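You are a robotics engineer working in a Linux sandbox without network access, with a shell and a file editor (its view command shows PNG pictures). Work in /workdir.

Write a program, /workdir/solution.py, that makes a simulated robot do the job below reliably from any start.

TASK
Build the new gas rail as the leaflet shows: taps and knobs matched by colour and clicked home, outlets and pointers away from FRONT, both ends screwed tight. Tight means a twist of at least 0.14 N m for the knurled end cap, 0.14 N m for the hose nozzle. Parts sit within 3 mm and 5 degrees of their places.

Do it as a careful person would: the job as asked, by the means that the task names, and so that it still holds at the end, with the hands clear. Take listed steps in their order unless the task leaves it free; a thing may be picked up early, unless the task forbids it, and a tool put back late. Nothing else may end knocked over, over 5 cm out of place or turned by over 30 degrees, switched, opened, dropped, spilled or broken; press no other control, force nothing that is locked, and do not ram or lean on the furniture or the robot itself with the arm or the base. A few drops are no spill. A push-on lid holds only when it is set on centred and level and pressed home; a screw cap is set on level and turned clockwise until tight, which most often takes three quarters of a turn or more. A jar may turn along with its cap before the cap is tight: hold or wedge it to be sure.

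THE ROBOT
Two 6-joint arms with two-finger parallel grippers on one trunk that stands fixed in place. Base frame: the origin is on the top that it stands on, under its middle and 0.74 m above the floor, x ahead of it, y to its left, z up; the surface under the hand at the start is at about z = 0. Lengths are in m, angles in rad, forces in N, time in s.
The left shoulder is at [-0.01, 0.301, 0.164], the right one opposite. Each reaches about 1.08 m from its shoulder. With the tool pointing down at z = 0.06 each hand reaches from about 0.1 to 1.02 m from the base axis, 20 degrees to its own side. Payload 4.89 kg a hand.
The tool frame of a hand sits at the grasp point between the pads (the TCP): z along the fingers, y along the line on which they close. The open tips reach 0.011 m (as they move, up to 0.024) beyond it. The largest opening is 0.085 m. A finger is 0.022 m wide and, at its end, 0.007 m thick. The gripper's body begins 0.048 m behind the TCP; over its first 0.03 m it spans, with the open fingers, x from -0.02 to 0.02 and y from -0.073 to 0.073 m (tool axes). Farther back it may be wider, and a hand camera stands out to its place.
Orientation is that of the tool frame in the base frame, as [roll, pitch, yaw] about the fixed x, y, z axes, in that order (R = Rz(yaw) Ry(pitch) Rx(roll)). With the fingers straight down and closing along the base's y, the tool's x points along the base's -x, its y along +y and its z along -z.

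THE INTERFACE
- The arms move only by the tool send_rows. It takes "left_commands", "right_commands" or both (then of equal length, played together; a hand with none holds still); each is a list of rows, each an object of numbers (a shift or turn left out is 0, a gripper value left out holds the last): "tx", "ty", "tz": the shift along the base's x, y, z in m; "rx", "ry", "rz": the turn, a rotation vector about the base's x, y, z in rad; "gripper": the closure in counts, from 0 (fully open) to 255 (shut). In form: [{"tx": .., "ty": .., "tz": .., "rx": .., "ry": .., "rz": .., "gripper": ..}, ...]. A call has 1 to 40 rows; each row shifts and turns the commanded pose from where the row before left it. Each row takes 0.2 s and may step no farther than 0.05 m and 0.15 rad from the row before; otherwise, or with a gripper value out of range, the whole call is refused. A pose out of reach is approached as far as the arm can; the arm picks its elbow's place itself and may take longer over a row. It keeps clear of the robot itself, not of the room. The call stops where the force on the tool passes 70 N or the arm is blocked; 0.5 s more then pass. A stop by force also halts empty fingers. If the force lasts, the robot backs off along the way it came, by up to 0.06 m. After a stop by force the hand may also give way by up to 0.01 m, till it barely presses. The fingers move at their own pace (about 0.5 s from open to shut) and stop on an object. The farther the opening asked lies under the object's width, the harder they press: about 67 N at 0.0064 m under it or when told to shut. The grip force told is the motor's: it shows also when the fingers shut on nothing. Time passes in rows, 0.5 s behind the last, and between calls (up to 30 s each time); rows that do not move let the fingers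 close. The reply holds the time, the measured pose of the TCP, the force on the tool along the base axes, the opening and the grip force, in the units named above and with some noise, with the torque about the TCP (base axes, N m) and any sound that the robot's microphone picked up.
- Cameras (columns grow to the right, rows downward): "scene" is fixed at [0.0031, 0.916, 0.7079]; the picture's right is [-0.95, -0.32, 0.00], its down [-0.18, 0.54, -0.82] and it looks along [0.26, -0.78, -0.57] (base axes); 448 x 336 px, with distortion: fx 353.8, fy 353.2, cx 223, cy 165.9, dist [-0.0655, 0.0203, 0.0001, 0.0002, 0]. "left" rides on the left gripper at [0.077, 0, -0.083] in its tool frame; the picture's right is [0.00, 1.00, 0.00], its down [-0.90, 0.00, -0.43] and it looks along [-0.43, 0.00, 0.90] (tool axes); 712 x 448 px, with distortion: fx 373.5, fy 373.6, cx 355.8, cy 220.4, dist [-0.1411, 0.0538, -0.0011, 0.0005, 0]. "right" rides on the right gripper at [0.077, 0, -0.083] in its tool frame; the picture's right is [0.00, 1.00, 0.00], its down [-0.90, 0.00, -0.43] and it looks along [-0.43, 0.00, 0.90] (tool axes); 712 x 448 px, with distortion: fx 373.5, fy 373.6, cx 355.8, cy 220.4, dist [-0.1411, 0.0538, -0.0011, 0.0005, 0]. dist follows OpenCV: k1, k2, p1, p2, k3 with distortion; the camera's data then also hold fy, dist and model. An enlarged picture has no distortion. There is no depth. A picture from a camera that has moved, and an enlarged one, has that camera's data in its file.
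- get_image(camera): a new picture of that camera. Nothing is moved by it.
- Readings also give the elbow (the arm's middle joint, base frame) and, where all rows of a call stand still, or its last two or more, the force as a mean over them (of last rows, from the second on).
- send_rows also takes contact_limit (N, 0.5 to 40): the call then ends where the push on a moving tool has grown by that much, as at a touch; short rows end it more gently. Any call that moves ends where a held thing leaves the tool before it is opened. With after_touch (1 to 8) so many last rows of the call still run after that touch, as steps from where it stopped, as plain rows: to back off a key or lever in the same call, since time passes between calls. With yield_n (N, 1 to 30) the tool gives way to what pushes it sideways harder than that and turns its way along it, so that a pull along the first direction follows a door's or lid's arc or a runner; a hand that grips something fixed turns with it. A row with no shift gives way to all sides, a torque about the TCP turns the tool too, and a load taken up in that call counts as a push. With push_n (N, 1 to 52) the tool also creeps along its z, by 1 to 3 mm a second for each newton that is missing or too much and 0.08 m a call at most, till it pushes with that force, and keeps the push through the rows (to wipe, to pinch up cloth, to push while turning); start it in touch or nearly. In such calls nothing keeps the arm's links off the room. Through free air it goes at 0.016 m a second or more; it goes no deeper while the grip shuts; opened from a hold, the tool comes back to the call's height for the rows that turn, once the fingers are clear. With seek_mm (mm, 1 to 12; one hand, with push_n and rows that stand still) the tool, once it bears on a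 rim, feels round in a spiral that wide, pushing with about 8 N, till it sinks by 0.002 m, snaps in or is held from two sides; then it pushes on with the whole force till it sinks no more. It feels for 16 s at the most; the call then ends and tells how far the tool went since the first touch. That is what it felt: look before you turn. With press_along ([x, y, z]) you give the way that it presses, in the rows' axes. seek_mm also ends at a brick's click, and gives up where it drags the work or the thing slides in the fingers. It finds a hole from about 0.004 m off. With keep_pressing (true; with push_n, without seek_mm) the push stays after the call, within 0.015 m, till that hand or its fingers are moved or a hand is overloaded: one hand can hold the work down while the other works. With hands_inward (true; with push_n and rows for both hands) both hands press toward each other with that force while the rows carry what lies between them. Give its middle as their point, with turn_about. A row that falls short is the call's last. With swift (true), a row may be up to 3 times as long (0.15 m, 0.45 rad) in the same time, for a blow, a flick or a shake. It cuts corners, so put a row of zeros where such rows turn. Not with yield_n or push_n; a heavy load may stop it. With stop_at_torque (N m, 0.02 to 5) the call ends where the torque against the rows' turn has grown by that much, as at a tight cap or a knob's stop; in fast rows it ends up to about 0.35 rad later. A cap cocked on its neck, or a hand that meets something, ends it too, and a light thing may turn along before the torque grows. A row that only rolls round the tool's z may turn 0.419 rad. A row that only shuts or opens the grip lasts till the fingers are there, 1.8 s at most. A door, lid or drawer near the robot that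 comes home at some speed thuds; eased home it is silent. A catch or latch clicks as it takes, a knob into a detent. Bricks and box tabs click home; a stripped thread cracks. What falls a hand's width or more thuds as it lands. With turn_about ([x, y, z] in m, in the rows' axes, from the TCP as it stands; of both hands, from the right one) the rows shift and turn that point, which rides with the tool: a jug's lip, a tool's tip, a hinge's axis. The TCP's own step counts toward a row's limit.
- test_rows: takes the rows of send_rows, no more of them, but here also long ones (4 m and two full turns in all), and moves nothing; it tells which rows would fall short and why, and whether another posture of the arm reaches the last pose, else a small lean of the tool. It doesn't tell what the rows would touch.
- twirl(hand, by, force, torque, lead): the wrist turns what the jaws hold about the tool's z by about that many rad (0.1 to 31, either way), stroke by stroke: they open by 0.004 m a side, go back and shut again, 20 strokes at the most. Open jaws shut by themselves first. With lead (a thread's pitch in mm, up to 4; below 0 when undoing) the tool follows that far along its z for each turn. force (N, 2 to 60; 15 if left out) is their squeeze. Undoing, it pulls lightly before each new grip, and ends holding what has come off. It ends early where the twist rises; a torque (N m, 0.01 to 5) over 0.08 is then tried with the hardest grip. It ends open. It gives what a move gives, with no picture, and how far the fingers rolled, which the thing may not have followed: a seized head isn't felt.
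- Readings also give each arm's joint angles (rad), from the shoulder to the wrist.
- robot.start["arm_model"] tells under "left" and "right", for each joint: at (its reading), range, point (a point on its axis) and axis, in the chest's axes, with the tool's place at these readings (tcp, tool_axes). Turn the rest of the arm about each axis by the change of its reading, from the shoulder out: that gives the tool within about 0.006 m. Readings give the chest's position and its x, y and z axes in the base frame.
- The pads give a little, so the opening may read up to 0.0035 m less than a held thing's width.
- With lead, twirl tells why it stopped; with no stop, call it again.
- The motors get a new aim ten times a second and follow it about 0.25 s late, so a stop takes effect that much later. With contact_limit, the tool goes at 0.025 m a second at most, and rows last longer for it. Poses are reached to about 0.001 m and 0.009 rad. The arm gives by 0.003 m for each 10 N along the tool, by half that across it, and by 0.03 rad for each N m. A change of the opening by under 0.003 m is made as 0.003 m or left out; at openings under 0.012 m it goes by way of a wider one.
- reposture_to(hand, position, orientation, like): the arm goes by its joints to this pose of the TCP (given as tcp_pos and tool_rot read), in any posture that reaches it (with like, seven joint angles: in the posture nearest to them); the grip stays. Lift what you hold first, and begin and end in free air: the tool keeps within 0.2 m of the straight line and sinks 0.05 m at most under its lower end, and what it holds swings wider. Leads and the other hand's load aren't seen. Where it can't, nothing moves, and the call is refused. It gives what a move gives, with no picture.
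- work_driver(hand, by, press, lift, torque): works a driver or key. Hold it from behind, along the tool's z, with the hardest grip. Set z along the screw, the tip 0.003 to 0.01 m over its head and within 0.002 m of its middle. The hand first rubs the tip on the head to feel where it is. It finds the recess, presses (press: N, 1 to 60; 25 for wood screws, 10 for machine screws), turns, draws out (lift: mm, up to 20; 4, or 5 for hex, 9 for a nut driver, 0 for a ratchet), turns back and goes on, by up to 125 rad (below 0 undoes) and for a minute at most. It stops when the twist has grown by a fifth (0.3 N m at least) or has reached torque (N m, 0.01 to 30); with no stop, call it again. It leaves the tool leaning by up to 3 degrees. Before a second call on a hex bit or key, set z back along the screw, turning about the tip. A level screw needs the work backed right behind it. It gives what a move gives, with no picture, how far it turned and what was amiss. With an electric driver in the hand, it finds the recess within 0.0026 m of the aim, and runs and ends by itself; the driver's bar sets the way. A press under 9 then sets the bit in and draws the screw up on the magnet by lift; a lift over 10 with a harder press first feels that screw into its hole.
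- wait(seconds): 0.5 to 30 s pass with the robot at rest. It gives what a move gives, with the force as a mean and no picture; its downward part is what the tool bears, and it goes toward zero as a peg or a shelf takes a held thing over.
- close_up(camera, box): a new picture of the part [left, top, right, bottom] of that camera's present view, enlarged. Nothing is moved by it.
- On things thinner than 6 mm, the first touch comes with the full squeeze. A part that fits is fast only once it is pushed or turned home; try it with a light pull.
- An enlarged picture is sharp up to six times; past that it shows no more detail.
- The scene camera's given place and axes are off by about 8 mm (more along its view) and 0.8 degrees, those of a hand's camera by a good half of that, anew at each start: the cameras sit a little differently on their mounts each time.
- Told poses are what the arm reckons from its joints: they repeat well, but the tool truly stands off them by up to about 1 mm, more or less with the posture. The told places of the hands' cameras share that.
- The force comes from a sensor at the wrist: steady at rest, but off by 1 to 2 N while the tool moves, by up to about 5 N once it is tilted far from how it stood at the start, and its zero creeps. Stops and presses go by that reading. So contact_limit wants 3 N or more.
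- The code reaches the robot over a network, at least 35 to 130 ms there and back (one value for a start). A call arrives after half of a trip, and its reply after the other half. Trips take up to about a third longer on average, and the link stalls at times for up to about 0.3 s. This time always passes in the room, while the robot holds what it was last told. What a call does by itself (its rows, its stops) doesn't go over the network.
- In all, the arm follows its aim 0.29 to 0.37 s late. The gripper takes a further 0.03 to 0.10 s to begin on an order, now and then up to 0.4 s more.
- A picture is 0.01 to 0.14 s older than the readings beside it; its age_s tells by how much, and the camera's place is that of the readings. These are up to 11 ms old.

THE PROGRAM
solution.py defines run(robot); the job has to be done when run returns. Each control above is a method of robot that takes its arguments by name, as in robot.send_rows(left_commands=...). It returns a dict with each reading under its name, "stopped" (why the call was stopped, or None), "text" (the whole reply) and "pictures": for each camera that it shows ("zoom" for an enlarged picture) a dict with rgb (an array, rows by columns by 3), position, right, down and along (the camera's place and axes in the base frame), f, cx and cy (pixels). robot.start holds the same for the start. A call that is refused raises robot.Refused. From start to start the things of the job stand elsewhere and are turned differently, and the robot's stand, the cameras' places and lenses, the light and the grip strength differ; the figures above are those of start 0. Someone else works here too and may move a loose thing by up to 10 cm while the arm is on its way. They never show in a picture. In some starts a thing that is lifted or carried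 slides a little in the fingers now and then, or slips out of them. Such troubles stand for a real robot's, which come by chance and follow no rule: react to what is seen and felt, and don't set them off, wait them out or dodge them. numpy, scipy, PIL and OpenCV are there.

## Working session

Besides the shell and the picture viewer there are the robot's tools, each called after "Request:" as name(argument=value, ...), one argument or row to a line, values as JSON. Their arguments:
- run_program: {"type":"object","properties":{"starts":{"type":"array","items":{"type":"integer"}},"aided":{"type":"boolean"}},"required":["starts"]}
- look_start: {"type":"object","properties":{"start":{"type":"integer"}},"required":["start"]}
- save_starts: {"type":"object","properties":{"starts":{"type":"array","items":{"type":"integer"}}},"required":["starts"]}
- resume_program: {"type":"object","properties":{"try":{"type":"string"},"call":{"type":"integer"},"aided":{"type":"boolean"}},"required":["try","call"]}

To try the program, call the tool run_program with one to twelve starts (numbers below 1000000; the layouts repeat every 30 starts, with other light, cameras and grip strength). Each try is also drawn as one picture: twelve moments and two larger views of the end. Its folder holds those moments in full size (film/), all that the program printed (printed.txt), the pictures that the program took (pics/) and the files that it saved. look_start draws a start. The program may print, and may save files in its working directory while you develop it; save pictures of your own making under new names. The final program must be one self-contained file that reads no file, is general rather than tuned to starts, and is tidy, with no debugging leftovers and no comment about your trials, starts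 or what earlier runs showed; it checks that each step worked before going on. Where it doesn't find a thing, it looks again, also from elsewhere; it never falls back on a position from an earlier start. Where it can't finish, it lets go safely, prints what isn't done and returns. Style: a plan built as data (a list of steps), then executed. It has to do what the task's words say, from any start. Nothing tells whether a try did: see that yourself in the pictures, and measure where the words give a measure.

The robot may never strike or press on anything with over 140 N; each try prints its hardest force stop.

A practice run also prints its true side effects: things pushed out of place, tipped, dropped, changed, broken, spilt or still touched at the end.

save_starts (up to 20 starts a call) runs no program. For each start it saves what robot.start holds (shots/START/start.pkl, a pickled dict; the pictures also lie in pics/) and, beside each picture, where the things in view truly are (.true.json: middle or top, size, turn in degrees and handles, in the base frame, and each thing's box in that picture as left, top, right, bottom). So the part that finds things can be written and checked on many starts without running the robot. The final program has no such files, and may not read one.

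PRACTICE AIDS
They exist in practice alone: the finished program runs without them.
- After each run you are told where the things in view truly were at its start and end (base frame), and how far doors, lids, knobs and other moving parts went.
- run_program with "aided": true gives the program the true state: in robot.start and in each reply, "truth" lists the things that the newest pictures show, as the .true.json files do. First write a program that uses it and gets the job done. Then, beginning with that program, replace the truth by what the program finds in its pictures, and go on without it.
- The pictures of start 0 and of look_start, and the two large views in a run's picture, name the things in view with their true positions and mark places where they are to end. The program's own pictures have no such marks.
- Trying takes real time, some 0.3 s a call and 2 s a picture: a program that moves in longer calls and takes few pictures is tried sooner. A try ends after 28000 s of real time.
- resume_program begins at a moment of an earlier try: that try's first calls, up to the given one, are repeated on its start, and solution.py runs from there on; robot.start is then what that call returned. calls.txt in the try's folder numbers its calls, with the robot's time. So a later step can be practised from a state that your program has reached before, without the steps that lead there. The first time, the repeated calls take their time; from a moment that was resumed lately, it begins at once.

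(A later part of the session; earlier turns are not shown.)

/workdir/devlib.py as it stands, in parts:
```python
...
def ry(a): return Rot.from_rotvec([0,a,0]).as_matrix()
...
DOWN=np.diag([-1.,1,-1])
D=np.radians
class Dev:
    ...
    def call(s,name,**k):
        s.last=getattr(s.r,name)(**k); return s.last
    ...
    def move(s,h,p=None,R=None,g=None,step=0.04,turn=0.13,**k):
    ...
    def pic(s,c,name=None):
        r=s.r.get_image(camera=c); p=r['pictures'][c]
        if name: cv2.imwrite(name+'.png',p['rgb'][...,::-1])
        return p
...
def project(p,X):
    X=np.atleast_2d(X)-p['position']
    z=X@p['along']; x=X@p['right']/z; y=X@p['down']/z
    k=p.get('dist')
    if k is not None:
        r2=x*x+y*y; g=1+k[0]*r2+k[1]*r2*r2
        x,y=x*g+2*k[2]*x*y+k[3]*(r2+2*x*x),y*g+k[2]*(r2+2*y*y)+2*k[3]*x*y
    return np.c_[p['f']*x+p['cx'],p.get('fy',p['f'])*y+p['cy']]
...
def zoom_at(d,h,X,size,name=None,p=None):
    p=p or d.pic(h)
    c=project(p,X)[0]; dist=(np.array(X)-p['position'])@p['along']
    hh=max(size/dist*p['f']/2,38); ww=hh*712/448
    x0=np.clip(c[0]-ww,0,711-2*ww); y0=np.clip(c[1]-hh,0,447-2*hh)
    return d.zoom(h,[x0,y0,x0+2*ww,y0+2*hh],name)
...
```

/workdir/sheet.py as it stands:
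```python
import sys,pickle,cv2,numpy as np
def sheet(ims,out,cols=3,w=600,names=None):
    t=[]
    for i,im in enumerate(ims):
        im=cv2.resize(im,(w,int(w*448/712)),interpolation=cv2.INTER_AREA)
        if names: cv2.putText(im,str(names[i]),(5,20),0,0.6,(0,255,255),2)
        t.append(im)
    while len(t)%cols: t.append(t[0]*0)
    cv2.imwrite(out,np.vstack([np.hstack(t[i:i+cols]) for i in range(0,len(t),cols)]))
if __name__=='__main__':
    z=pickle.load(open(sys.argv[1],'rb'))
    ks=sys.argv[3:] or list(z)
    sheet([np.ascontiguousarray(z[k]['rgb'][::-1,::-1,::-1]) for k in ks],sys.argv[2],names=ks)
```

View /workdir/v/a.png

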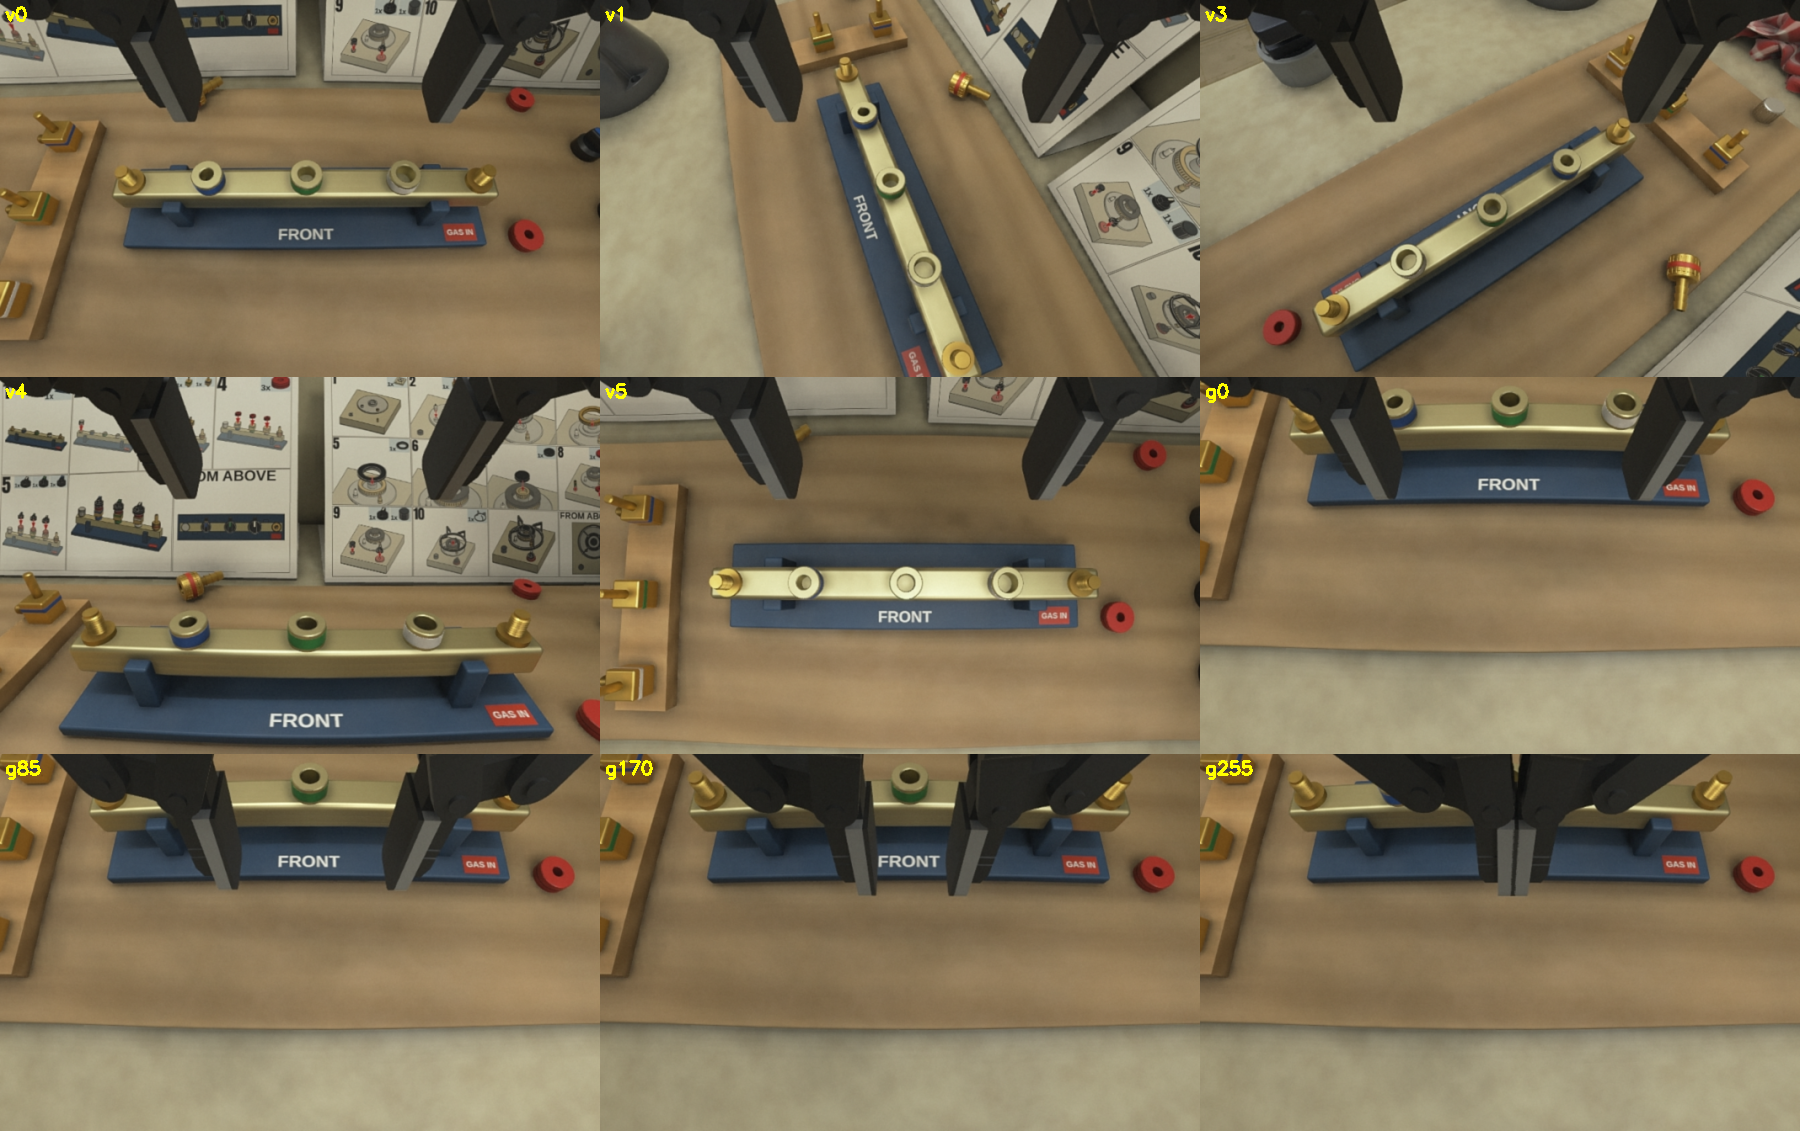

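```bash
cd /workdir && cat > vis0.py <<'E'
import numpy as np, cv2
from scipy.spatial import ConvexHull
from scipy.spatial.transform import Rotation as Rot
from scipy.ndimage import map_coordinates
np.set_printoptions(precision=4, suppress=True, linewidth=160)
MM=1e-3
def rv(v): return Rot.from_rotvec(v).as_matrix()
def rz(a): return rv([0,0,a])
def ring(r,z,x=0,y=0,n=40):
    a=np.linspace(0,2*np.pi,n+1)
    return np.c_[x+r*np.cos(a),y+r*np.sin(a),np.full(n+1,z)]*MM
def turned(prof,x=0,y=0): return np.vstack([ring(r,z,x,y)[:-1] for r,z in prof])
def block(lo,hi,e=0):
    lo,hi=np.array(lo,float),np.array(hi,float)
    dirs=np.array([[i,j,k] for i in (0,.5,1) for j in (0,.5,1) for k in (0,.5,1) if max(i,j,k)==1]); dirs/=np.linalg.norm(dirs,axis=1)[:,None]
    out=[]
    for s in np.array([[i,j,k] for i in (-1,1) for j in (-1,1) for k in (-1,1)]):
        c=np.where(s>0,hi-e,lo+e); out.append(c+dirs*s*e if e else c[None])
    return np.vstack(out)*MM
def rect(x0,x1,y0,y1,z): return np.array([[x0,y0,z],[x1,y0,z],[x1,y1,z],[x0,y1,z],[x0,y0,z]])*MM
class View:
    def __init__(s,p,mount=np.zeros(6)):
        s.p=p; s.rgb=p['rgb']; s.R0=np.c_[p['right'],p['down'],p['along']]; s.c0=np.array(p['position'])
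        u,_,v=np.linalg.svd(s.R0); s.R0=u@v
        s.k=np.array(p.get('dist',np.zeros(5))); s.f=np.array([p['f'],p.get('fy',p['f'])]); s.o=np.array([p['cx'],p['cy']])
        s.set(mount); s.im=cv2.GaussianBlur(np.sqrt(s.rgb.astype(np.float32)/255),(0,0),0.8)
    def set(s,m): s.c=s.c0+s.R0@m[:3]; s.R=s.R0@rv(m[3:]); return s
    def px(s,X):
        Y=(X-s.c)@s.R; x,y=Y[...,0]/Y[...,2],Y[...,1]/Y[...,2]; k=s.k
        r2=x*x+y*y; g=1+k[0]*r2+k[1]*r2*r2
        return np.stack([x*g+2*k[2]*x*y+k[3]*(r2+2*x*x),y*g+k[2]*(r2+2*y*y)+2*k[3]*x*y],-1)*s.f+s.o
    def ray(s,uv):
        K=np.array([[s.f[0],0,s.o[0]],[0,s.f[1],s.o[1]],[0,0,1]])
        n=cv2.undistortPoints(np.array(uv,float).reshape(-1,1,2),K,s.k).reshape(-1,2)
        return np.c_[n,np.ones(len(n))]@s.R.T
    def at(s,uv,z):
        r=s.ray(uv); return s.c+r*((z-s.c[2])/r[:,2])[:,None]
def resample(line,ds):
    d=np.r_[0,np.cumsum(np.linalg.norm(np.diff(line,axis=0),axis=1))]
    t=np.arange(ds/2,d[-1],ds); i=np.searchsorted(d,t)-1
    T=(line[i+1]-line[i])/(d[i+1]-d[i])[:,None]
    return line[i]+T*(t-d[i])[:,None],T
def planes(v): return np.unique(ConvexHull(v).equations.round(6),axis=0)
def hidden(P,eye,pls,eps=2e-4):
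    h=np.zeros(len(P),bool)
    for E in pls:
        a=P@E[:,:3].T+E[:,3]+eps; b=(eye-P)@E[:,:3].T
        with np.errstate(all='ignore'): t=-a/b
        h|=np.maximum(np.where(b<0,t,0).max(1),0)<np.where(b>=0,t,1).min(1)
    return h
def outline(solids,lines,eye,ds=1e-3):
    L=list(lines)
    for v in solids:
        w=v.mean(0)-eye; w/=np.linalg.norm(w); a=np.cross(w,[.3,.5,.8]); a/=np.linalg.norm(a)
        Y=(v-eye)@np.c_[a,np.cross(w,a),w]
        i=cv2.convexHull((Y[:,:2]/Y[:,2:]*1e3).astype(np.float32),returnPoints=False).ravel()
        L.append(v[np.r_[i,i[0]]])
    P,T=map(np.vstack,zip(*[resample(l,ds) for l in L]))
    k=~hidden(P,eye,[planes(v) for v in solids])
    return P[k],T[k]
def draw(v,P,scale=1,im=None,col=(255,0,255)):
    if im is None: im=cv2.resize(v.rgb[...,::-1],None,fx=scale,fy=scale,interpolation=cv2.INTER_CUBIC)
    for u in (v.px(P)+.5)*scale-.5:
        if abs(u).max()<1e4: cv2.circle(im,tuple((u*16).round().astype(int)),12,col,-1,cv2.LINE_AA,4)
    return im
def edges(v,P,T,reach):
    """nearest strong edge along the normal; reach in m"""
    u=v.px(P); t=v.px(P+1e-4*T)-u; t/=np.linalg.norm(t,axis=1)[:,None]+1e-12; n=np.c_[-t[:,1],t[:,0]]
    sc=v.f[0]/((P-v.c)@v.R[:,2]); W=np.maximum(reach*sc,2.0)
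    s=np.linspace(-1,1,41)[None]*W[:,None]
    G=0
    for o in (-2,0,2):
        q=(u+o*t)[:,None]+s[...,None]*n[:,None]
        f=lambda d: cv2.remap(v.im,(q[...,0]+d*n[:,:1]).astype(np.float32),(q[...,1]+d*n[:,1:]).astype(np.float32),cv2.INTER_CUBIC,borderMode=cv2.BORDER_REPLICATE)
        G=G+(f(.7)-f(-.7))/4.2
    g=np.linalg.norm(G,axis=2)
    pk=np.zeros_like(g); pk[:,1:-1]=(g[:,1:-1]>=g[:,:-2])*(g[:,1:-1]>g[:,2:])*np.sqrt(g[:,1:-1])
    i=(pk*np.exp(-1.5*(s/W[:,None])**2)).argmax(1).clip(1,39); r=np.arange(len(P))
    a,b,c=g[r,i-1],g[r,i],g[r,i+1]; off=s[r,i]+(0.5*(a-c)/(a-2*b+c-1e-9)).clip(-.5,.5)*W/20
    ok=(pk[r,i]>0)&(b>0.008)&(u>3).all(1)&(u<np.array(v.rgb.shape[1::-1])-4).all(1)
    return u+off[:,None]*n,n,ok*np.minimum(b/0.03,1),sc
E
cat > geo1.py <<'E'
import pickle,sys
from vis0 import *
from sheet import sheet
from scipy.optimize import least_squares
z=pickle.load(open('runs/006_start0/z.pkl','rb'))
G=dict(px=40,py=165,pz=22,bx=12,by=150,bz0=46,bz=70,sy=75,sr=12,sz=82,ty=140,cr=10.5,cz=74,tr=5,tz=90,h0=5.5,h1=6.5,h2=7.5,b0=72,b1=79)
def model(g):
    S=[block([-g['px'],-g['py'],12],[g['px'],g['py'],g['pz']],1.5),block([-g['bx'],-g['by'],g['bz0']],[g['bx'],g['by'],g['bz']],2)]
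    L=[]
    for i,y in enumerate([g['sy'],0,-g['sy']]):
        S.append(turned([(g['sr'],g['bz']),(g['sr'],g['sz']-1),(g['sr']-1,g['sz'])],0,y))
        L+=[ring(g[f'h{i}'],g['sz'],0,y),ring(g['sr'],g['b0'],0,y),ring(g['sr'],g['b1'],0,y)]
    for y in (g['ty'],-g['ty']):
        S+=[turned([(g['cr'],g['bz']),(g['cr'],g['cz'])],0,y),turned([(g['tr'],g['cz']),(g['tr'],g['tz'])],0,y)]
        L+=[ring(g['cr'],g['cz'],0,y),ring(g['tr'],g['tz'],0,y)]
    return S,L
if __name__=='__main__':
    O=np.array([0.372,0.08,0]); S,L=model(G); ims=[];ks=['v0','v4','v5','v0_0','v0_1','v0_4','v4_0','v4_1','v3_0']
    for k in ks:
        v=View(z[k]); P,T=outline(S,L,v.c-O); ims.append(draw(v,P+O))
    sheet(ims,'v/a.png',names=ks)
E
python3 geo1.py
```

```text
(no output)
```

View /workdir/v/a.png

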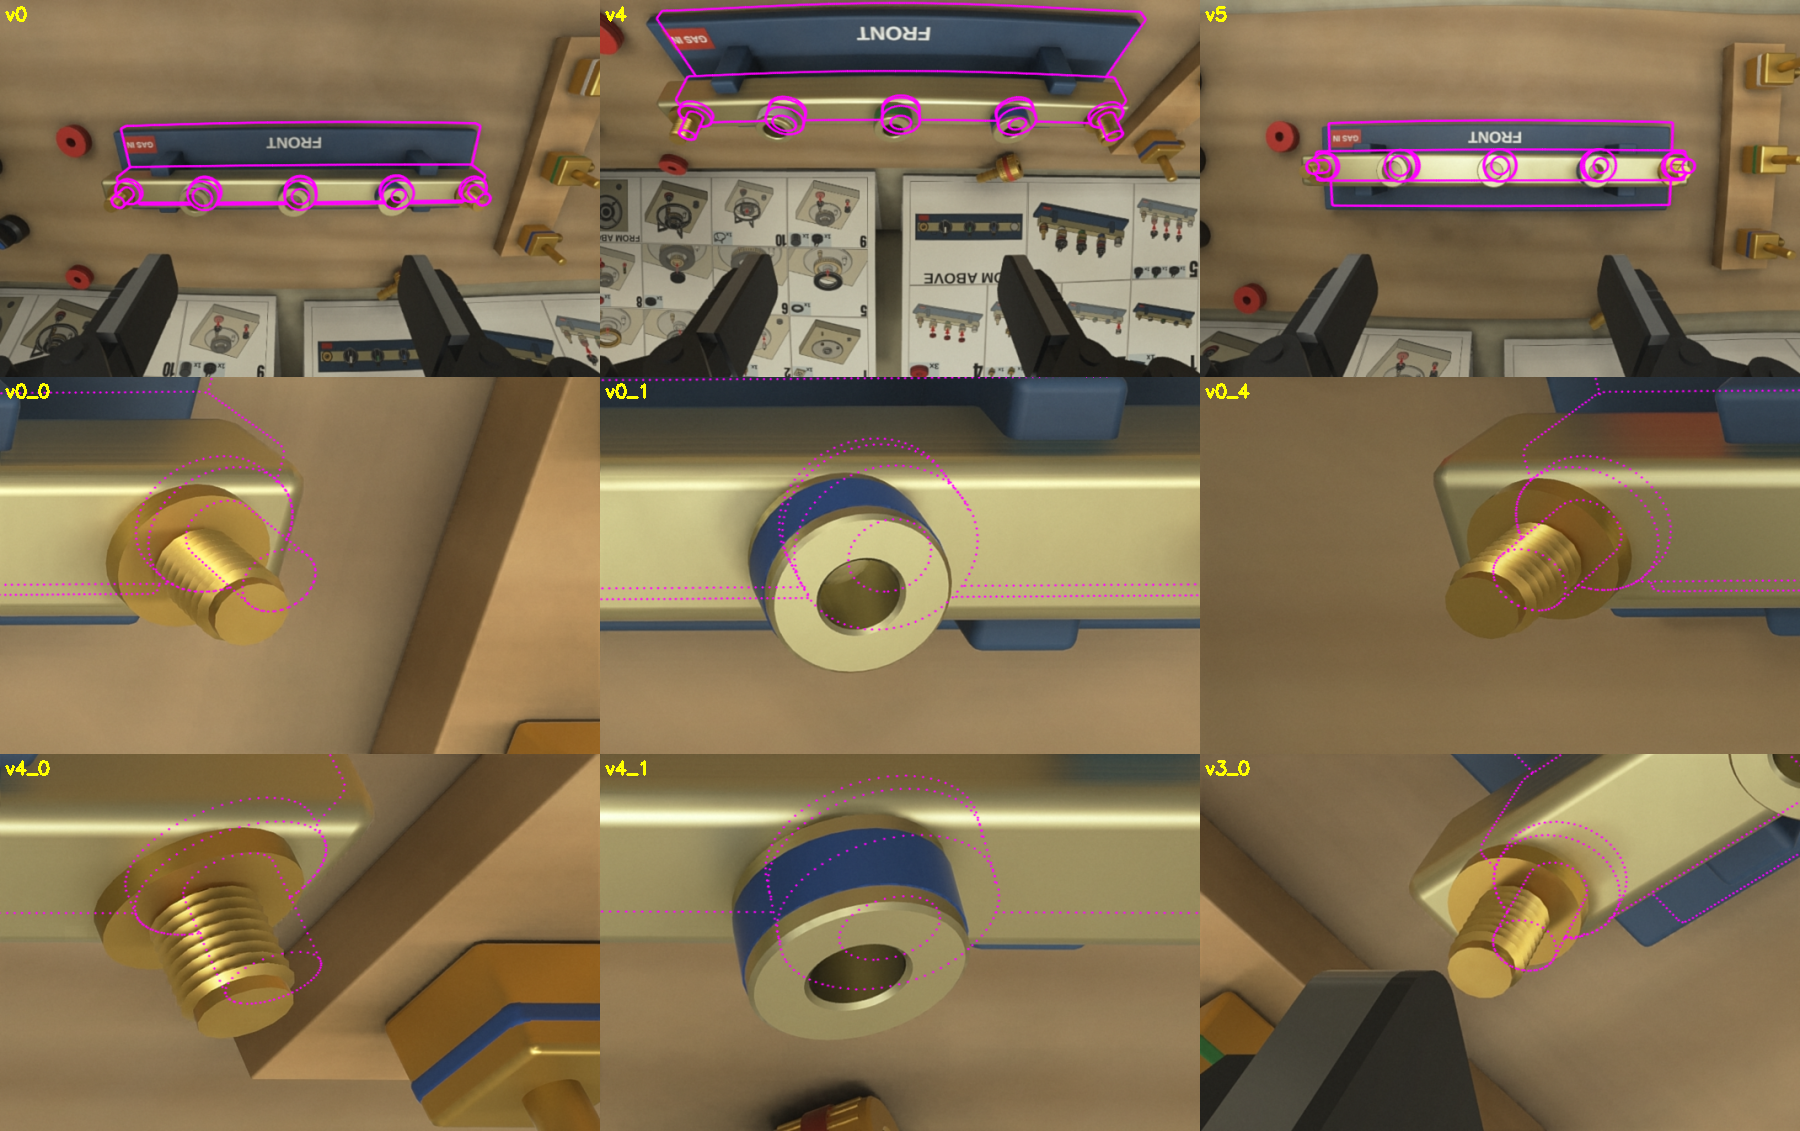

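```bash
cd /workdir && cat >> vis0.py <<'E'
from scipy.spatial import cKDTree
def normals(v,P,T):
    u=v.px(P); t=v.px(P+1e-4*T)-u; t/=np.linalg.norm(t,axis=1)[:,None]+1e-12
    return u,np.c_[-t[:,1],t[:,0]]
def best_shift(v,P,T,reach,step=3):
    u,n=normals(v,P,T); H,W=v.im.shape[:2]
    im=cv2.GaussianBlur(v.im,(0,0),step/1.5); gx=cv2.Sobel(im,-1,1,0)/8; gy=cv2.Sobel(im,-1,0,1)/8
    a,b,c=(gx*gx).sum(2),(gx*gy).sum(2),(gy*gy).sum(2); s=a+c+0.003**2
    A,B=(a-c)/s,2*b/s; c2,s2=n[:,0]**2-n[:,1]**2,2*n[:,0]*n[:,1]
    r=np.arange(-reach,reach+1,step); best=[]
    for dy in r:
        x=(u[:,0][None]+r[:,None]).astype(int); y=(u[:,1]+dy).astype(int)[None]+0*x
        ok=(x>=0)&(x<W)&(y>=0)&(y<H); x=x.clip(0,W-1); y=y.clip(0,H-1)
        best.append(((A[y,x]*c2+B[y,x]*s2)*ok).sum(1))
    best=np.array(best); i,j=np.unravel_index(best.argmax(),best.shape)
    return np.array([r[j],r[i]]),best.max()/len(u)
def generic_fit(views,build,x0,free,reaches,prior=None,ds=1e-3,verbose=True):
    """build(x,view)-> sets view mount, returns world P,T"""
    x=dict(x0)
    for reach in reaches:
        obs=[]
        for v in views:
            P,T=build(x,v,ds); e,n,w,sc=edges(v,P,T,reach); k=w>0; obs.append((e[k],n[k],w[k],sc[k],P[k]))
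        def res(x,ds_):
            out=[]
            for v,(e,n,w,sc,P0) in zip(views,obs):
                P,T=build(x,v,ds_); i=cKDTree(P).query(P0)[1]; u,nn=normals(v,P[i],T[i])
                out.append(((e-u)*nn).sum(1)*np.sign((nn*n).sum(1))/sc/MM)
            return np.concatenate(out)
        r=res(x,ds); w=np.concatenate([o[2] for o in obs])/(1+(r/(reach/MM/4))**2)
        J=np.array([(res({**x,k:x[k]+0.05},ds)-r)/0.05 for k in free]).T
        bad=abs(J).max(1)>30; w[bad]=0
        dx=-np.linalg.solve(J.T@(J*w[:,None])+0.5*np.eye(len(free)),J.T@(w*r))
        for k,d in zip(free,dx): x[k]+=d
        if verbose: print(reach,'med',np.median(abs(r)).round(3),'step',abs(dx).max().round(2))
    return x
def mount_of(x): return np.array([x['m0']*MM,x['m1']*MM,x['m2']*MM,*np.radians([x['m3'],x['m4'],x['m5']])])
E
cat > geo2.py <<'E'
from geo1 import *
import functools
G.update(ty=142,by=155)
O=np.array([0.372,0.08,0])
ks=[k for k in z if k[0]=='v']; V={k:View(z[k]) for k in ks}
S,L=model(G); obs=[]
ys=[142,75,0,-75,-142]
for k in ks:
    if '_' in k:
        j=int(k[-1]); v=V[k]; P,T=outline(S,L,v.c-O); m=(abs(P[:,1]-ys[j]*MM)<0.013)&(P[:,2]>0.0702)
        sh,s=best_shift(v,P[m]+O,T[m],120); X=O+[0,ys[j]*MM,0.082]
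        obs.append((v,j,v.px(X)+sh,s))
def res(x):
    y=[x[6],x[7],0,-x[7],-x[6]]
    return np.concatenate([(v.set(x[:6]).px(O+[x[8],y[j]+x[9],0.082+x[10]*(j%4>0)])-u) for v,j,u,s in obs])
r=least_squares(res,[0]*6+[.142,.075,0,0,0],loss='soft_l1',f_scale=3,x_scale=1e-3); print(r.x,np.median(abs(r.fun)))
x=dict(G); x.update({f'm{i}':(r.x[i]/MM if i<3 else np.degrees(r.x[i])) for i in range(6)}); x.update(ty=r.x[6]/MM,sy=r.x[7]/MM,ox=r.x[8]/MM,oy=r.x[9]/MM,yaw=0)
for k in ['sz','b0','b1']: x[k]+=r.x[10]/MM
x['by']=x['ty']+12
import vis0
_pl={}
def planes_c(v,f=vis0.planes):
    k=v.tobytes()
    if k not in _pl: _pl[k]=f(v)
    return _pl[k]
vis0.planes=planes_c
def build(x,v,ds):
    v.set(mount_of(x)); o=O+[x['ox']*MM,x['oy']*MM,0]; R=rz(np.radians(x['yaw'])); S,L=model(x)
    P,T=outline(S,L,(v.c-o)@R,ds*(1 if v.f[0]>500 else 2)); return P@R.T+o,T@R.T
use=[V[k] for k in ['v0','v1','v2','v3','v4','v5','v0_0','v0_1','v0_2','v0_3','v0_4','v1_1','v1_3','v1_4','v2_0','v2_1','v2_3','v3_1','v3_3','v3_4','v4_0','v4_1','v4_3','v4_4'] if k in V]
free=[k for k in x if k not in('tz','px','py')]
x=generic_fit(use,build,x,free,[3e-3,2e-3,1.5e-3,1e-3,.7e-3],ds=1.5e-3)
print({k:round(float(v),2) for k,v in x.items()}); pickle.dump(x,open('x0.pkl','wb'))
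ks=['v0','v4','v5','v0_0','v0_2','v0_4','v4_0','v4_1','v3_3']
sheet([draw(V[k],build(x,V[k],1.5e-3)[0]) for k in ks],'v/a.png',names=ks)
E
time python3 geo2.py
```

```text
[ 0.0041 -0.0044  0.0015 -0.0015  0.0047 -0.0016  0.1405  0.0752  0.0004  0.0004  0.0018] 1.6091820879450154
0.003 med 0.459 step 1.55
0.002 med 0.309 step 0.97
0.0015 med 0.228 step 0.29
0.001 med 0.195 step 0.09
0.0007 med 0.18 step 0.07
{'px': 40.0, 'py': 165.0, 'pz': 23.9, 'bx': 12.46, 'by': 152.06, 'bz0': 46.16, 'bz': 69.93, 'sy': 75.25, 'sr': 11.96, 'sz': 83.62, 'ty': 140.26, 'cr': 11.02, 'cz': 73.91, 'tr': 4.99, 'tz': 90.0, 'h0': 5.61, 'h1': 6.59, 'h2': 7.6, 'b0': 72.13, 'b1': 80.84, 'm0': 4.72, 'm1': -4.2, 'm2': 2.01, 'm3': -0.03, 'm4': 0.16, 'm5': -0.05, 'ox': 0.29, 'oy': 0.48, 'yaw': -0.13}
real	0m48.711s
user	1m28.906s
sys	0m7.063s
```

View /workdir/v/a.png

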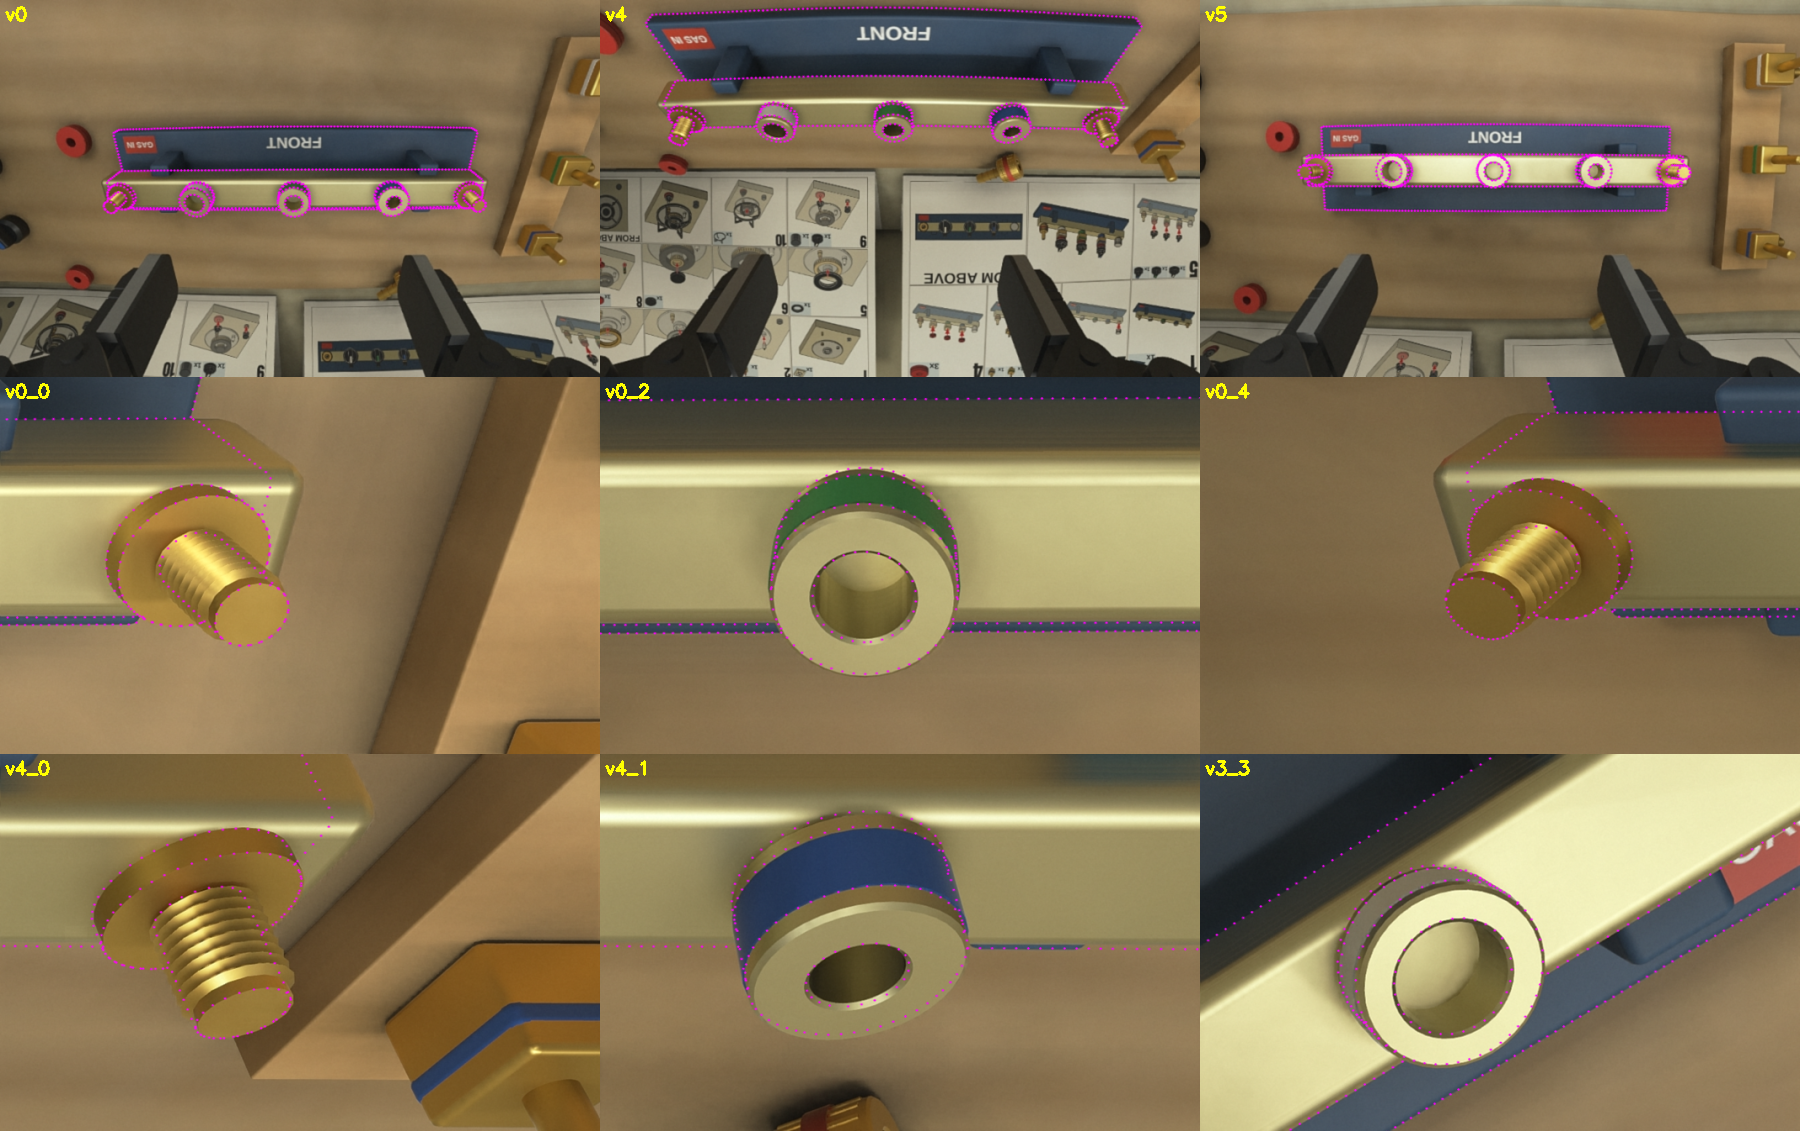

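```bash
cd /workdir && cat > solution.py <<'E'
import sys; sys.path.insert(0,'/workdir')
from devlib import *
def run(robot):
    d=Dev(robot)
    out={}
    def view(p,yaw,tilt,items,g=None):
        d.move('left',p,rz(D(yaw))@ry(D(tilt))@DOWN,g=g); d.call('wait',seconds=0.5)
        P=d.pic('left')
        for n,X,s in items: out[n]=zoom_at(d,'left',X,s,None,P)
    T=[[0.442,0.33,0.05],[0.362,0.33,0.05],[0.282,0.33,0.05]]
    K=[[0.442,-0.24,0.025],[0.362,-0.24,0.025],[0.282,-0.24,0.025]]
    view([0.36,0.33,0.17],0,0,[(f'tap{i}_a',T[i],0.07) for i in range(3)]+[('cap_a',[0.436,0.454,0.023],0.05)])
    view([0.36,0.33,0.15],-90,-30,[(f'tap{i}_b',T[i],0.07) for i in range(3)])
    view([0.36,0.38,0.15],-90,0,[])
    view([0.43,0.40,0.15],0,0,[])
    view([0.43,0.40,0.15],80,-20,[('cap_b',[0.436,0.454,0.023],0.05),('tap0_c',T[0],0.07)])
    view([0.46,0.20,0.15],0,0,[('noz_a',[0.512,0.194,0.026],0.06)])
    view([0.49,0.20,0.15],60,0,[('noz_b',[0.512,0.194,0.026],0.06)])
    d.move('right',[0.4,-0.6,0.35],DOWN)
    view([0.33,-0.2,0.17],0,0,[(f'knob{i}_a',K[i],0.06) for i in range(3)]+[('sw_a',[0.341,-0.13,0.018],0.05)])
    view([0.35,-0.17,0.14],-90,-30,[(f'knob{i}_b',K[i],0.06) for i in range(3)]+[('sw_b',[0.341,-0.13,0.018],0.05)])
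    pickle.dump(out,open('z.pkl','wb'))
E
cat > geo3.py <<'E'
import pickle,sys,glob
from vis0 import *
from sheet import sheet
z=pickle.load(open(sys.argv[1],'rb')); M=mount_of(pickle.load(open('x0.pkl','rb')))
def xf(v,R): return v@R.T
RY=rv([-np.pi/2,0,0])  # z -> y
def tap(g):
    a=g['a']; S=[block([-a,-a,28],[a,a,g['top']],g['e']),block([-a-.5,-a-.5,g['b0']],[a+.5,a+.5,g['b1']],.5),turned([(g['r'],g['top']),(g['r'],g['tip']-1),(g['r']-.8,g['tip'])]),
      xf(turned([(g['orad'],a),(g['orad'],a+g['ol'])]),RY)+[0,0,g['oz']*MM]]
    return S,[ring(g['r']-.8,g['tip'])]
def cap(g): return [turned([(g['r'],12),(g['r'],g['top']-g['c']),(g['r']-g['c'],g['top'])])],[ring(g['r']-g['c'],g['top'])]
def sw(g): return [turned([(g['r']-g['c'],12),(g['r'],12+g['c']),(g['r'],g['top']-g['c']),(g['r']-g['c'],g['top'])])],[ring(g['h'],g['top']),ring(g['r'],g['g'])]
def knob(g):
    return [turned([(g['r'],12),(g['r'],g['h0']),(g['r']-g['c'],g['h1'])]),block([-g['w'],-g['l'],g['h1']-2],[g['w'],g['l'],g['top']],g['e'])],[rect(-g['sw'],g['sw'],g['s0'],g['s1'],g['top']+.1),ring(g['r'],g['h0'])]
def noz(g):
    S=[turned([(g['r']-1,0),(g['r'],1),(g['r'],g['h']-1),(g['r']-1,g['h'])]),turned([(g['br'],g['h']),(g['br'],g['top']-6),(g['br']-.8,g['top'])])]
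    L=[ring(g['r']+.3,g['b0']),ring(g['r']+.3,g['b1']),ring(g['hr'],0)]
    f=lambda v:xf(v-[0,0,.0245],RY)+[0,0,g['z']*MM]
    return [f(s) for s in S],[f(l) for l in L]
jobs=[(f'tap{i}',tap,dict(x=[442,362,282][i],y=330,yaw=0,a=12+i*.5,top=52,e=1.5,b0=42,b1=46,r=3.6,tip=77,orad=4.5,ol=16,oz=38)) for i in range(3)]
jobs+=[('cap',cap,dict(x=436,y=454,yaw=0,r=13,top=34,c=1.2)),('sw',sw,dict(x=341,y=-130,yaw=0,r=14.5,top=23,c=.8,h=4.5,g=17.5)),('noz',noz,dict(x=512,y=194,yaw=-142,r=13,h=22,br=4.5,top=49,b0=9,b1=13,hr=5.5,z=25.5))]
jobs+=[(f'knob{i}',knob,dict(x=[442,362,282][i],y=-240,yaw=[-70,-125,-80][i],r=16+2.5*i,h0=24,h1=27,c=3,w=5.5,l=14+2.5*i,top=39,e=2,sw=2.3,s0=0,s1=14+2.5*i)) for i in range(3)]
ims=[];names=[]
for n,f,x in jobs:
    V=[View(z[k],M) for k in z if k.startswith(n)]
    def build(x,v,ds):
        o=np.array([x['x'],x['y'],0])*MM; R=rz(np.radians(x['yaw'])); S,L=f(x); P,T=outline(S,L,(v.c-o)@R,ds); return P@R.T+o,T@R.T
    x=generic_fit(V,build,x,list(x),[3e-3,2e-3,1.5e-3,1e-3,1e-3,.7e-3],verbose=False)
    print(n,{k:round(float(v),1) for k,v in x.items()})
    for v in V[:2]:
        ims.append(draw(v,build(x,v,1e-3)[0])); names.append(n)
sheet(ims,'v/a.png',cols=4,w=480,names=names)
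E
```

```text
(no output)
```

Request:
run_program(
  starts=[0],
  aided=true,
)

```text
start 0: the program ran to its end; ended at 41 s after 47 calls; force stops 0; side effects: none; picture: runs/007_start0/film.png
truly, at the start (base frame, m): ignition switch middle [0.51, -0.181, 0.018], turned -104.0 degrees; ignition switch middle [0.341, -0.13, 0.018], turned 61.0 degrees; small gas tap middle [0.442, 0.338, 0.047], turned 0.0 degrees; small control knob middle [0.442, -0.24, 0.025], turned -70.0 degrees; medium gas tap middle [0.362, 0.338, 0.047], turned 0.0 degrees; medium control knob middle [0.362, -0.24, 0.025], turned -125.0 degrees; large gas tap middle [0.282, 0.338, 0.047], turned 0.0 degrees; large control knob middle [0.282, -0.24, 0.025], turned -80.0 degrees; knurled end cap middle [0.436, 0.454, 0.023], turned 124.0 degrees; hose nozzle middle [0.512, 0.194, 0.026], turned -52.0 degrees; new gas manifold middle [0.372, 0.08, 0.051], turned -90.0 degrees; gas rail work board middle [0.372, 0.08, 0.014], turned -90.0 degrees; wok hob leaflet middle [0.641, -0.155, 0.133], turned -90.0 degrees; orange t-shirt middle [0.368, -0.428, 0.036], its own corners (two of the hem, then the upper outer ends) [[0.372, -0.507, 0.005], [0.364, -0.435, 0.005], [0.466, -0.379, 0.005], [0.291, -0.483, 0.005]], the middle of its top edge [0.391, -0.344, 0.009], 21% lying open; gas rail leaflet middle [0.651, 0.299, 0.133], turned -91.0 degrees; washing basket middle [0.377, -0.431, 0.04], turned 0.0 degrees
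truly, at the end (base frame, m): ignition switch middle [0.51, -0.181, 0.018], turned -104.0 degrees; ignition switch middle [0.341, -0.13, 0.018], turned 61.0 degrees; ignition switch middle [0.073, -0.208, 0.006], turned -154.0 degrees; small gas tap middle [0.442, 0.338, 0.047], turned 0.0 degrees; small control knob middle [0.442, -0.24, 0.025], turned -70.0 degrees; medium gas tap middle [0.362, 0.338, 0.047], turned 0.0 degrees; medium control knob middle [0.362, -0.24, 0.025], turned -125.0 degrees; large gas tap middle [0.282, 0.338, 0.047], turned 0.0 degrees; large control knob middle [0.282, -0.24, 0.025], turned -80.0 degrees; knurled end cap middle [0.436, 0.454, 0.023], turned 124.0 degrees; hose nozzle middle [0.512, 0.194, 0.026], turned -52.0 degrees; new gas manifold middle [0.372, 0.08, 0.051], turned -90.0 degrees; orange t-shirt middle [0.368, -0.428, 0.036], its own corners (two of the hem, then the upper outer ends) [[0.372, -0.507, 0.005], [0.364, -0.435, 0.005], [0.466, -0.379, 0.005], [0.291, -0.483, 0.005]], the middle of its top edge [0.391, -0.344, 0.009], 21% lying open; washing basket middle [0.377, -0.431, 0.04], turned 0.0 degrees; wok hob leaflet middle [0.641, -0.155, 0.133], turned -90.0 degrees; gas rail work board middle [0.372, 0.08, 0.014], turned -90.0 degrees
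```

```bash
cd /workdir && export OMP_NUM_THREADS=1 && time python3 geo3.py runs/007_start0/z.pkl
```

```text
tap0 {'x': 442.2, 'y': 330.8, 'yaw': -0.0, 'a': 12.1, 'top': 51.4, 'e': 1.1, 'b0': 41.9, 'b1': 46.4, 'r': 4.0, 'tip': 76.6, 'orad': 4.6, 'ol': 15.4, 'oz': 36.9}
tap1 {'x': 361.9, 'y': 331.0, 'yaw': -0.2, 'a': 12.8, 'top': 51.2, 'e': 1.1, 'b0': 45.3, 'b1': 46.3, 'r': 3.9, 'tip': 76.5, 'orad': 4.9, 'ol': 14.3, 'oz': 38.0}
tap2 {'x': 282.0, 'y': 331.0, 'yaw': 0.0, 'a': 12.5, 'top': 50.7, 'e': -0.4, 'b0': 43.8, 'b1': 46.0, 'r': 3.5, 'tip': 76.6, 'orad': 4.4, 'ol': 15.6, 'oz': 37.6}
cap {'x': 436.6, 'y': 455.1, 'yaw': -0.3, 'r': 12.8, 'top': 32.7, 'c': -0.1}
sw {'x': 341.4, 'y': -129.3, 'yaw': -0.0, 'r': 15.0, 'top': 22.2, 'c': 0.0, 'h': 4.5, 'g': 17.5}
noz {'x': 512.1, 'y': 194.7, 'yaw': -141.5, 'r': 13.3, 'h': 20.8, 'br': 5.2, 'top': 48.9, 'b0': 7.9, 'b1': 13.1, 'hr': 5.8, 'z': 26.3}
knob0 {'x': 442.7, 'y': -239.9, 'yaw': -69.7, 'r': 16.1, 'h0': 23.3, 'h1': 27.8, 'c': 3.8, 'w': 5.5, 'l': 13.5, 'top': 38.6, 'e': 2.5, 'sw': 2.6, 's0': -0.2, 's1': 12.5}
knob1 {'x': 362.4, 'y': -239.6, 'yaw': -125.4, 'r': 18.6, 'h0': 23.6, 'h1': 28.2, 'c': 2.9, 'w': 5.6, 'l': 16.2, 'top': 38.7, 'e': 2.7, 'sw': 2.6, 's0': -0.1, 's1': 14.7}
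knob2 {'x': 282.2, 'y': -239.4, 'yaw': -80.2, 'r': 21.1, 'h0': 23.4, 'h1': 27.8, 'c': 4.0, 'w': 5.5, 'l': 18.6, 'top': 38.5, 'e': 2.5, 'sw': 2.6, 's0': -0.2, 's1': 17.1}
real	0m6.656s
user	0m6.548s
sys	0m0.080s
```

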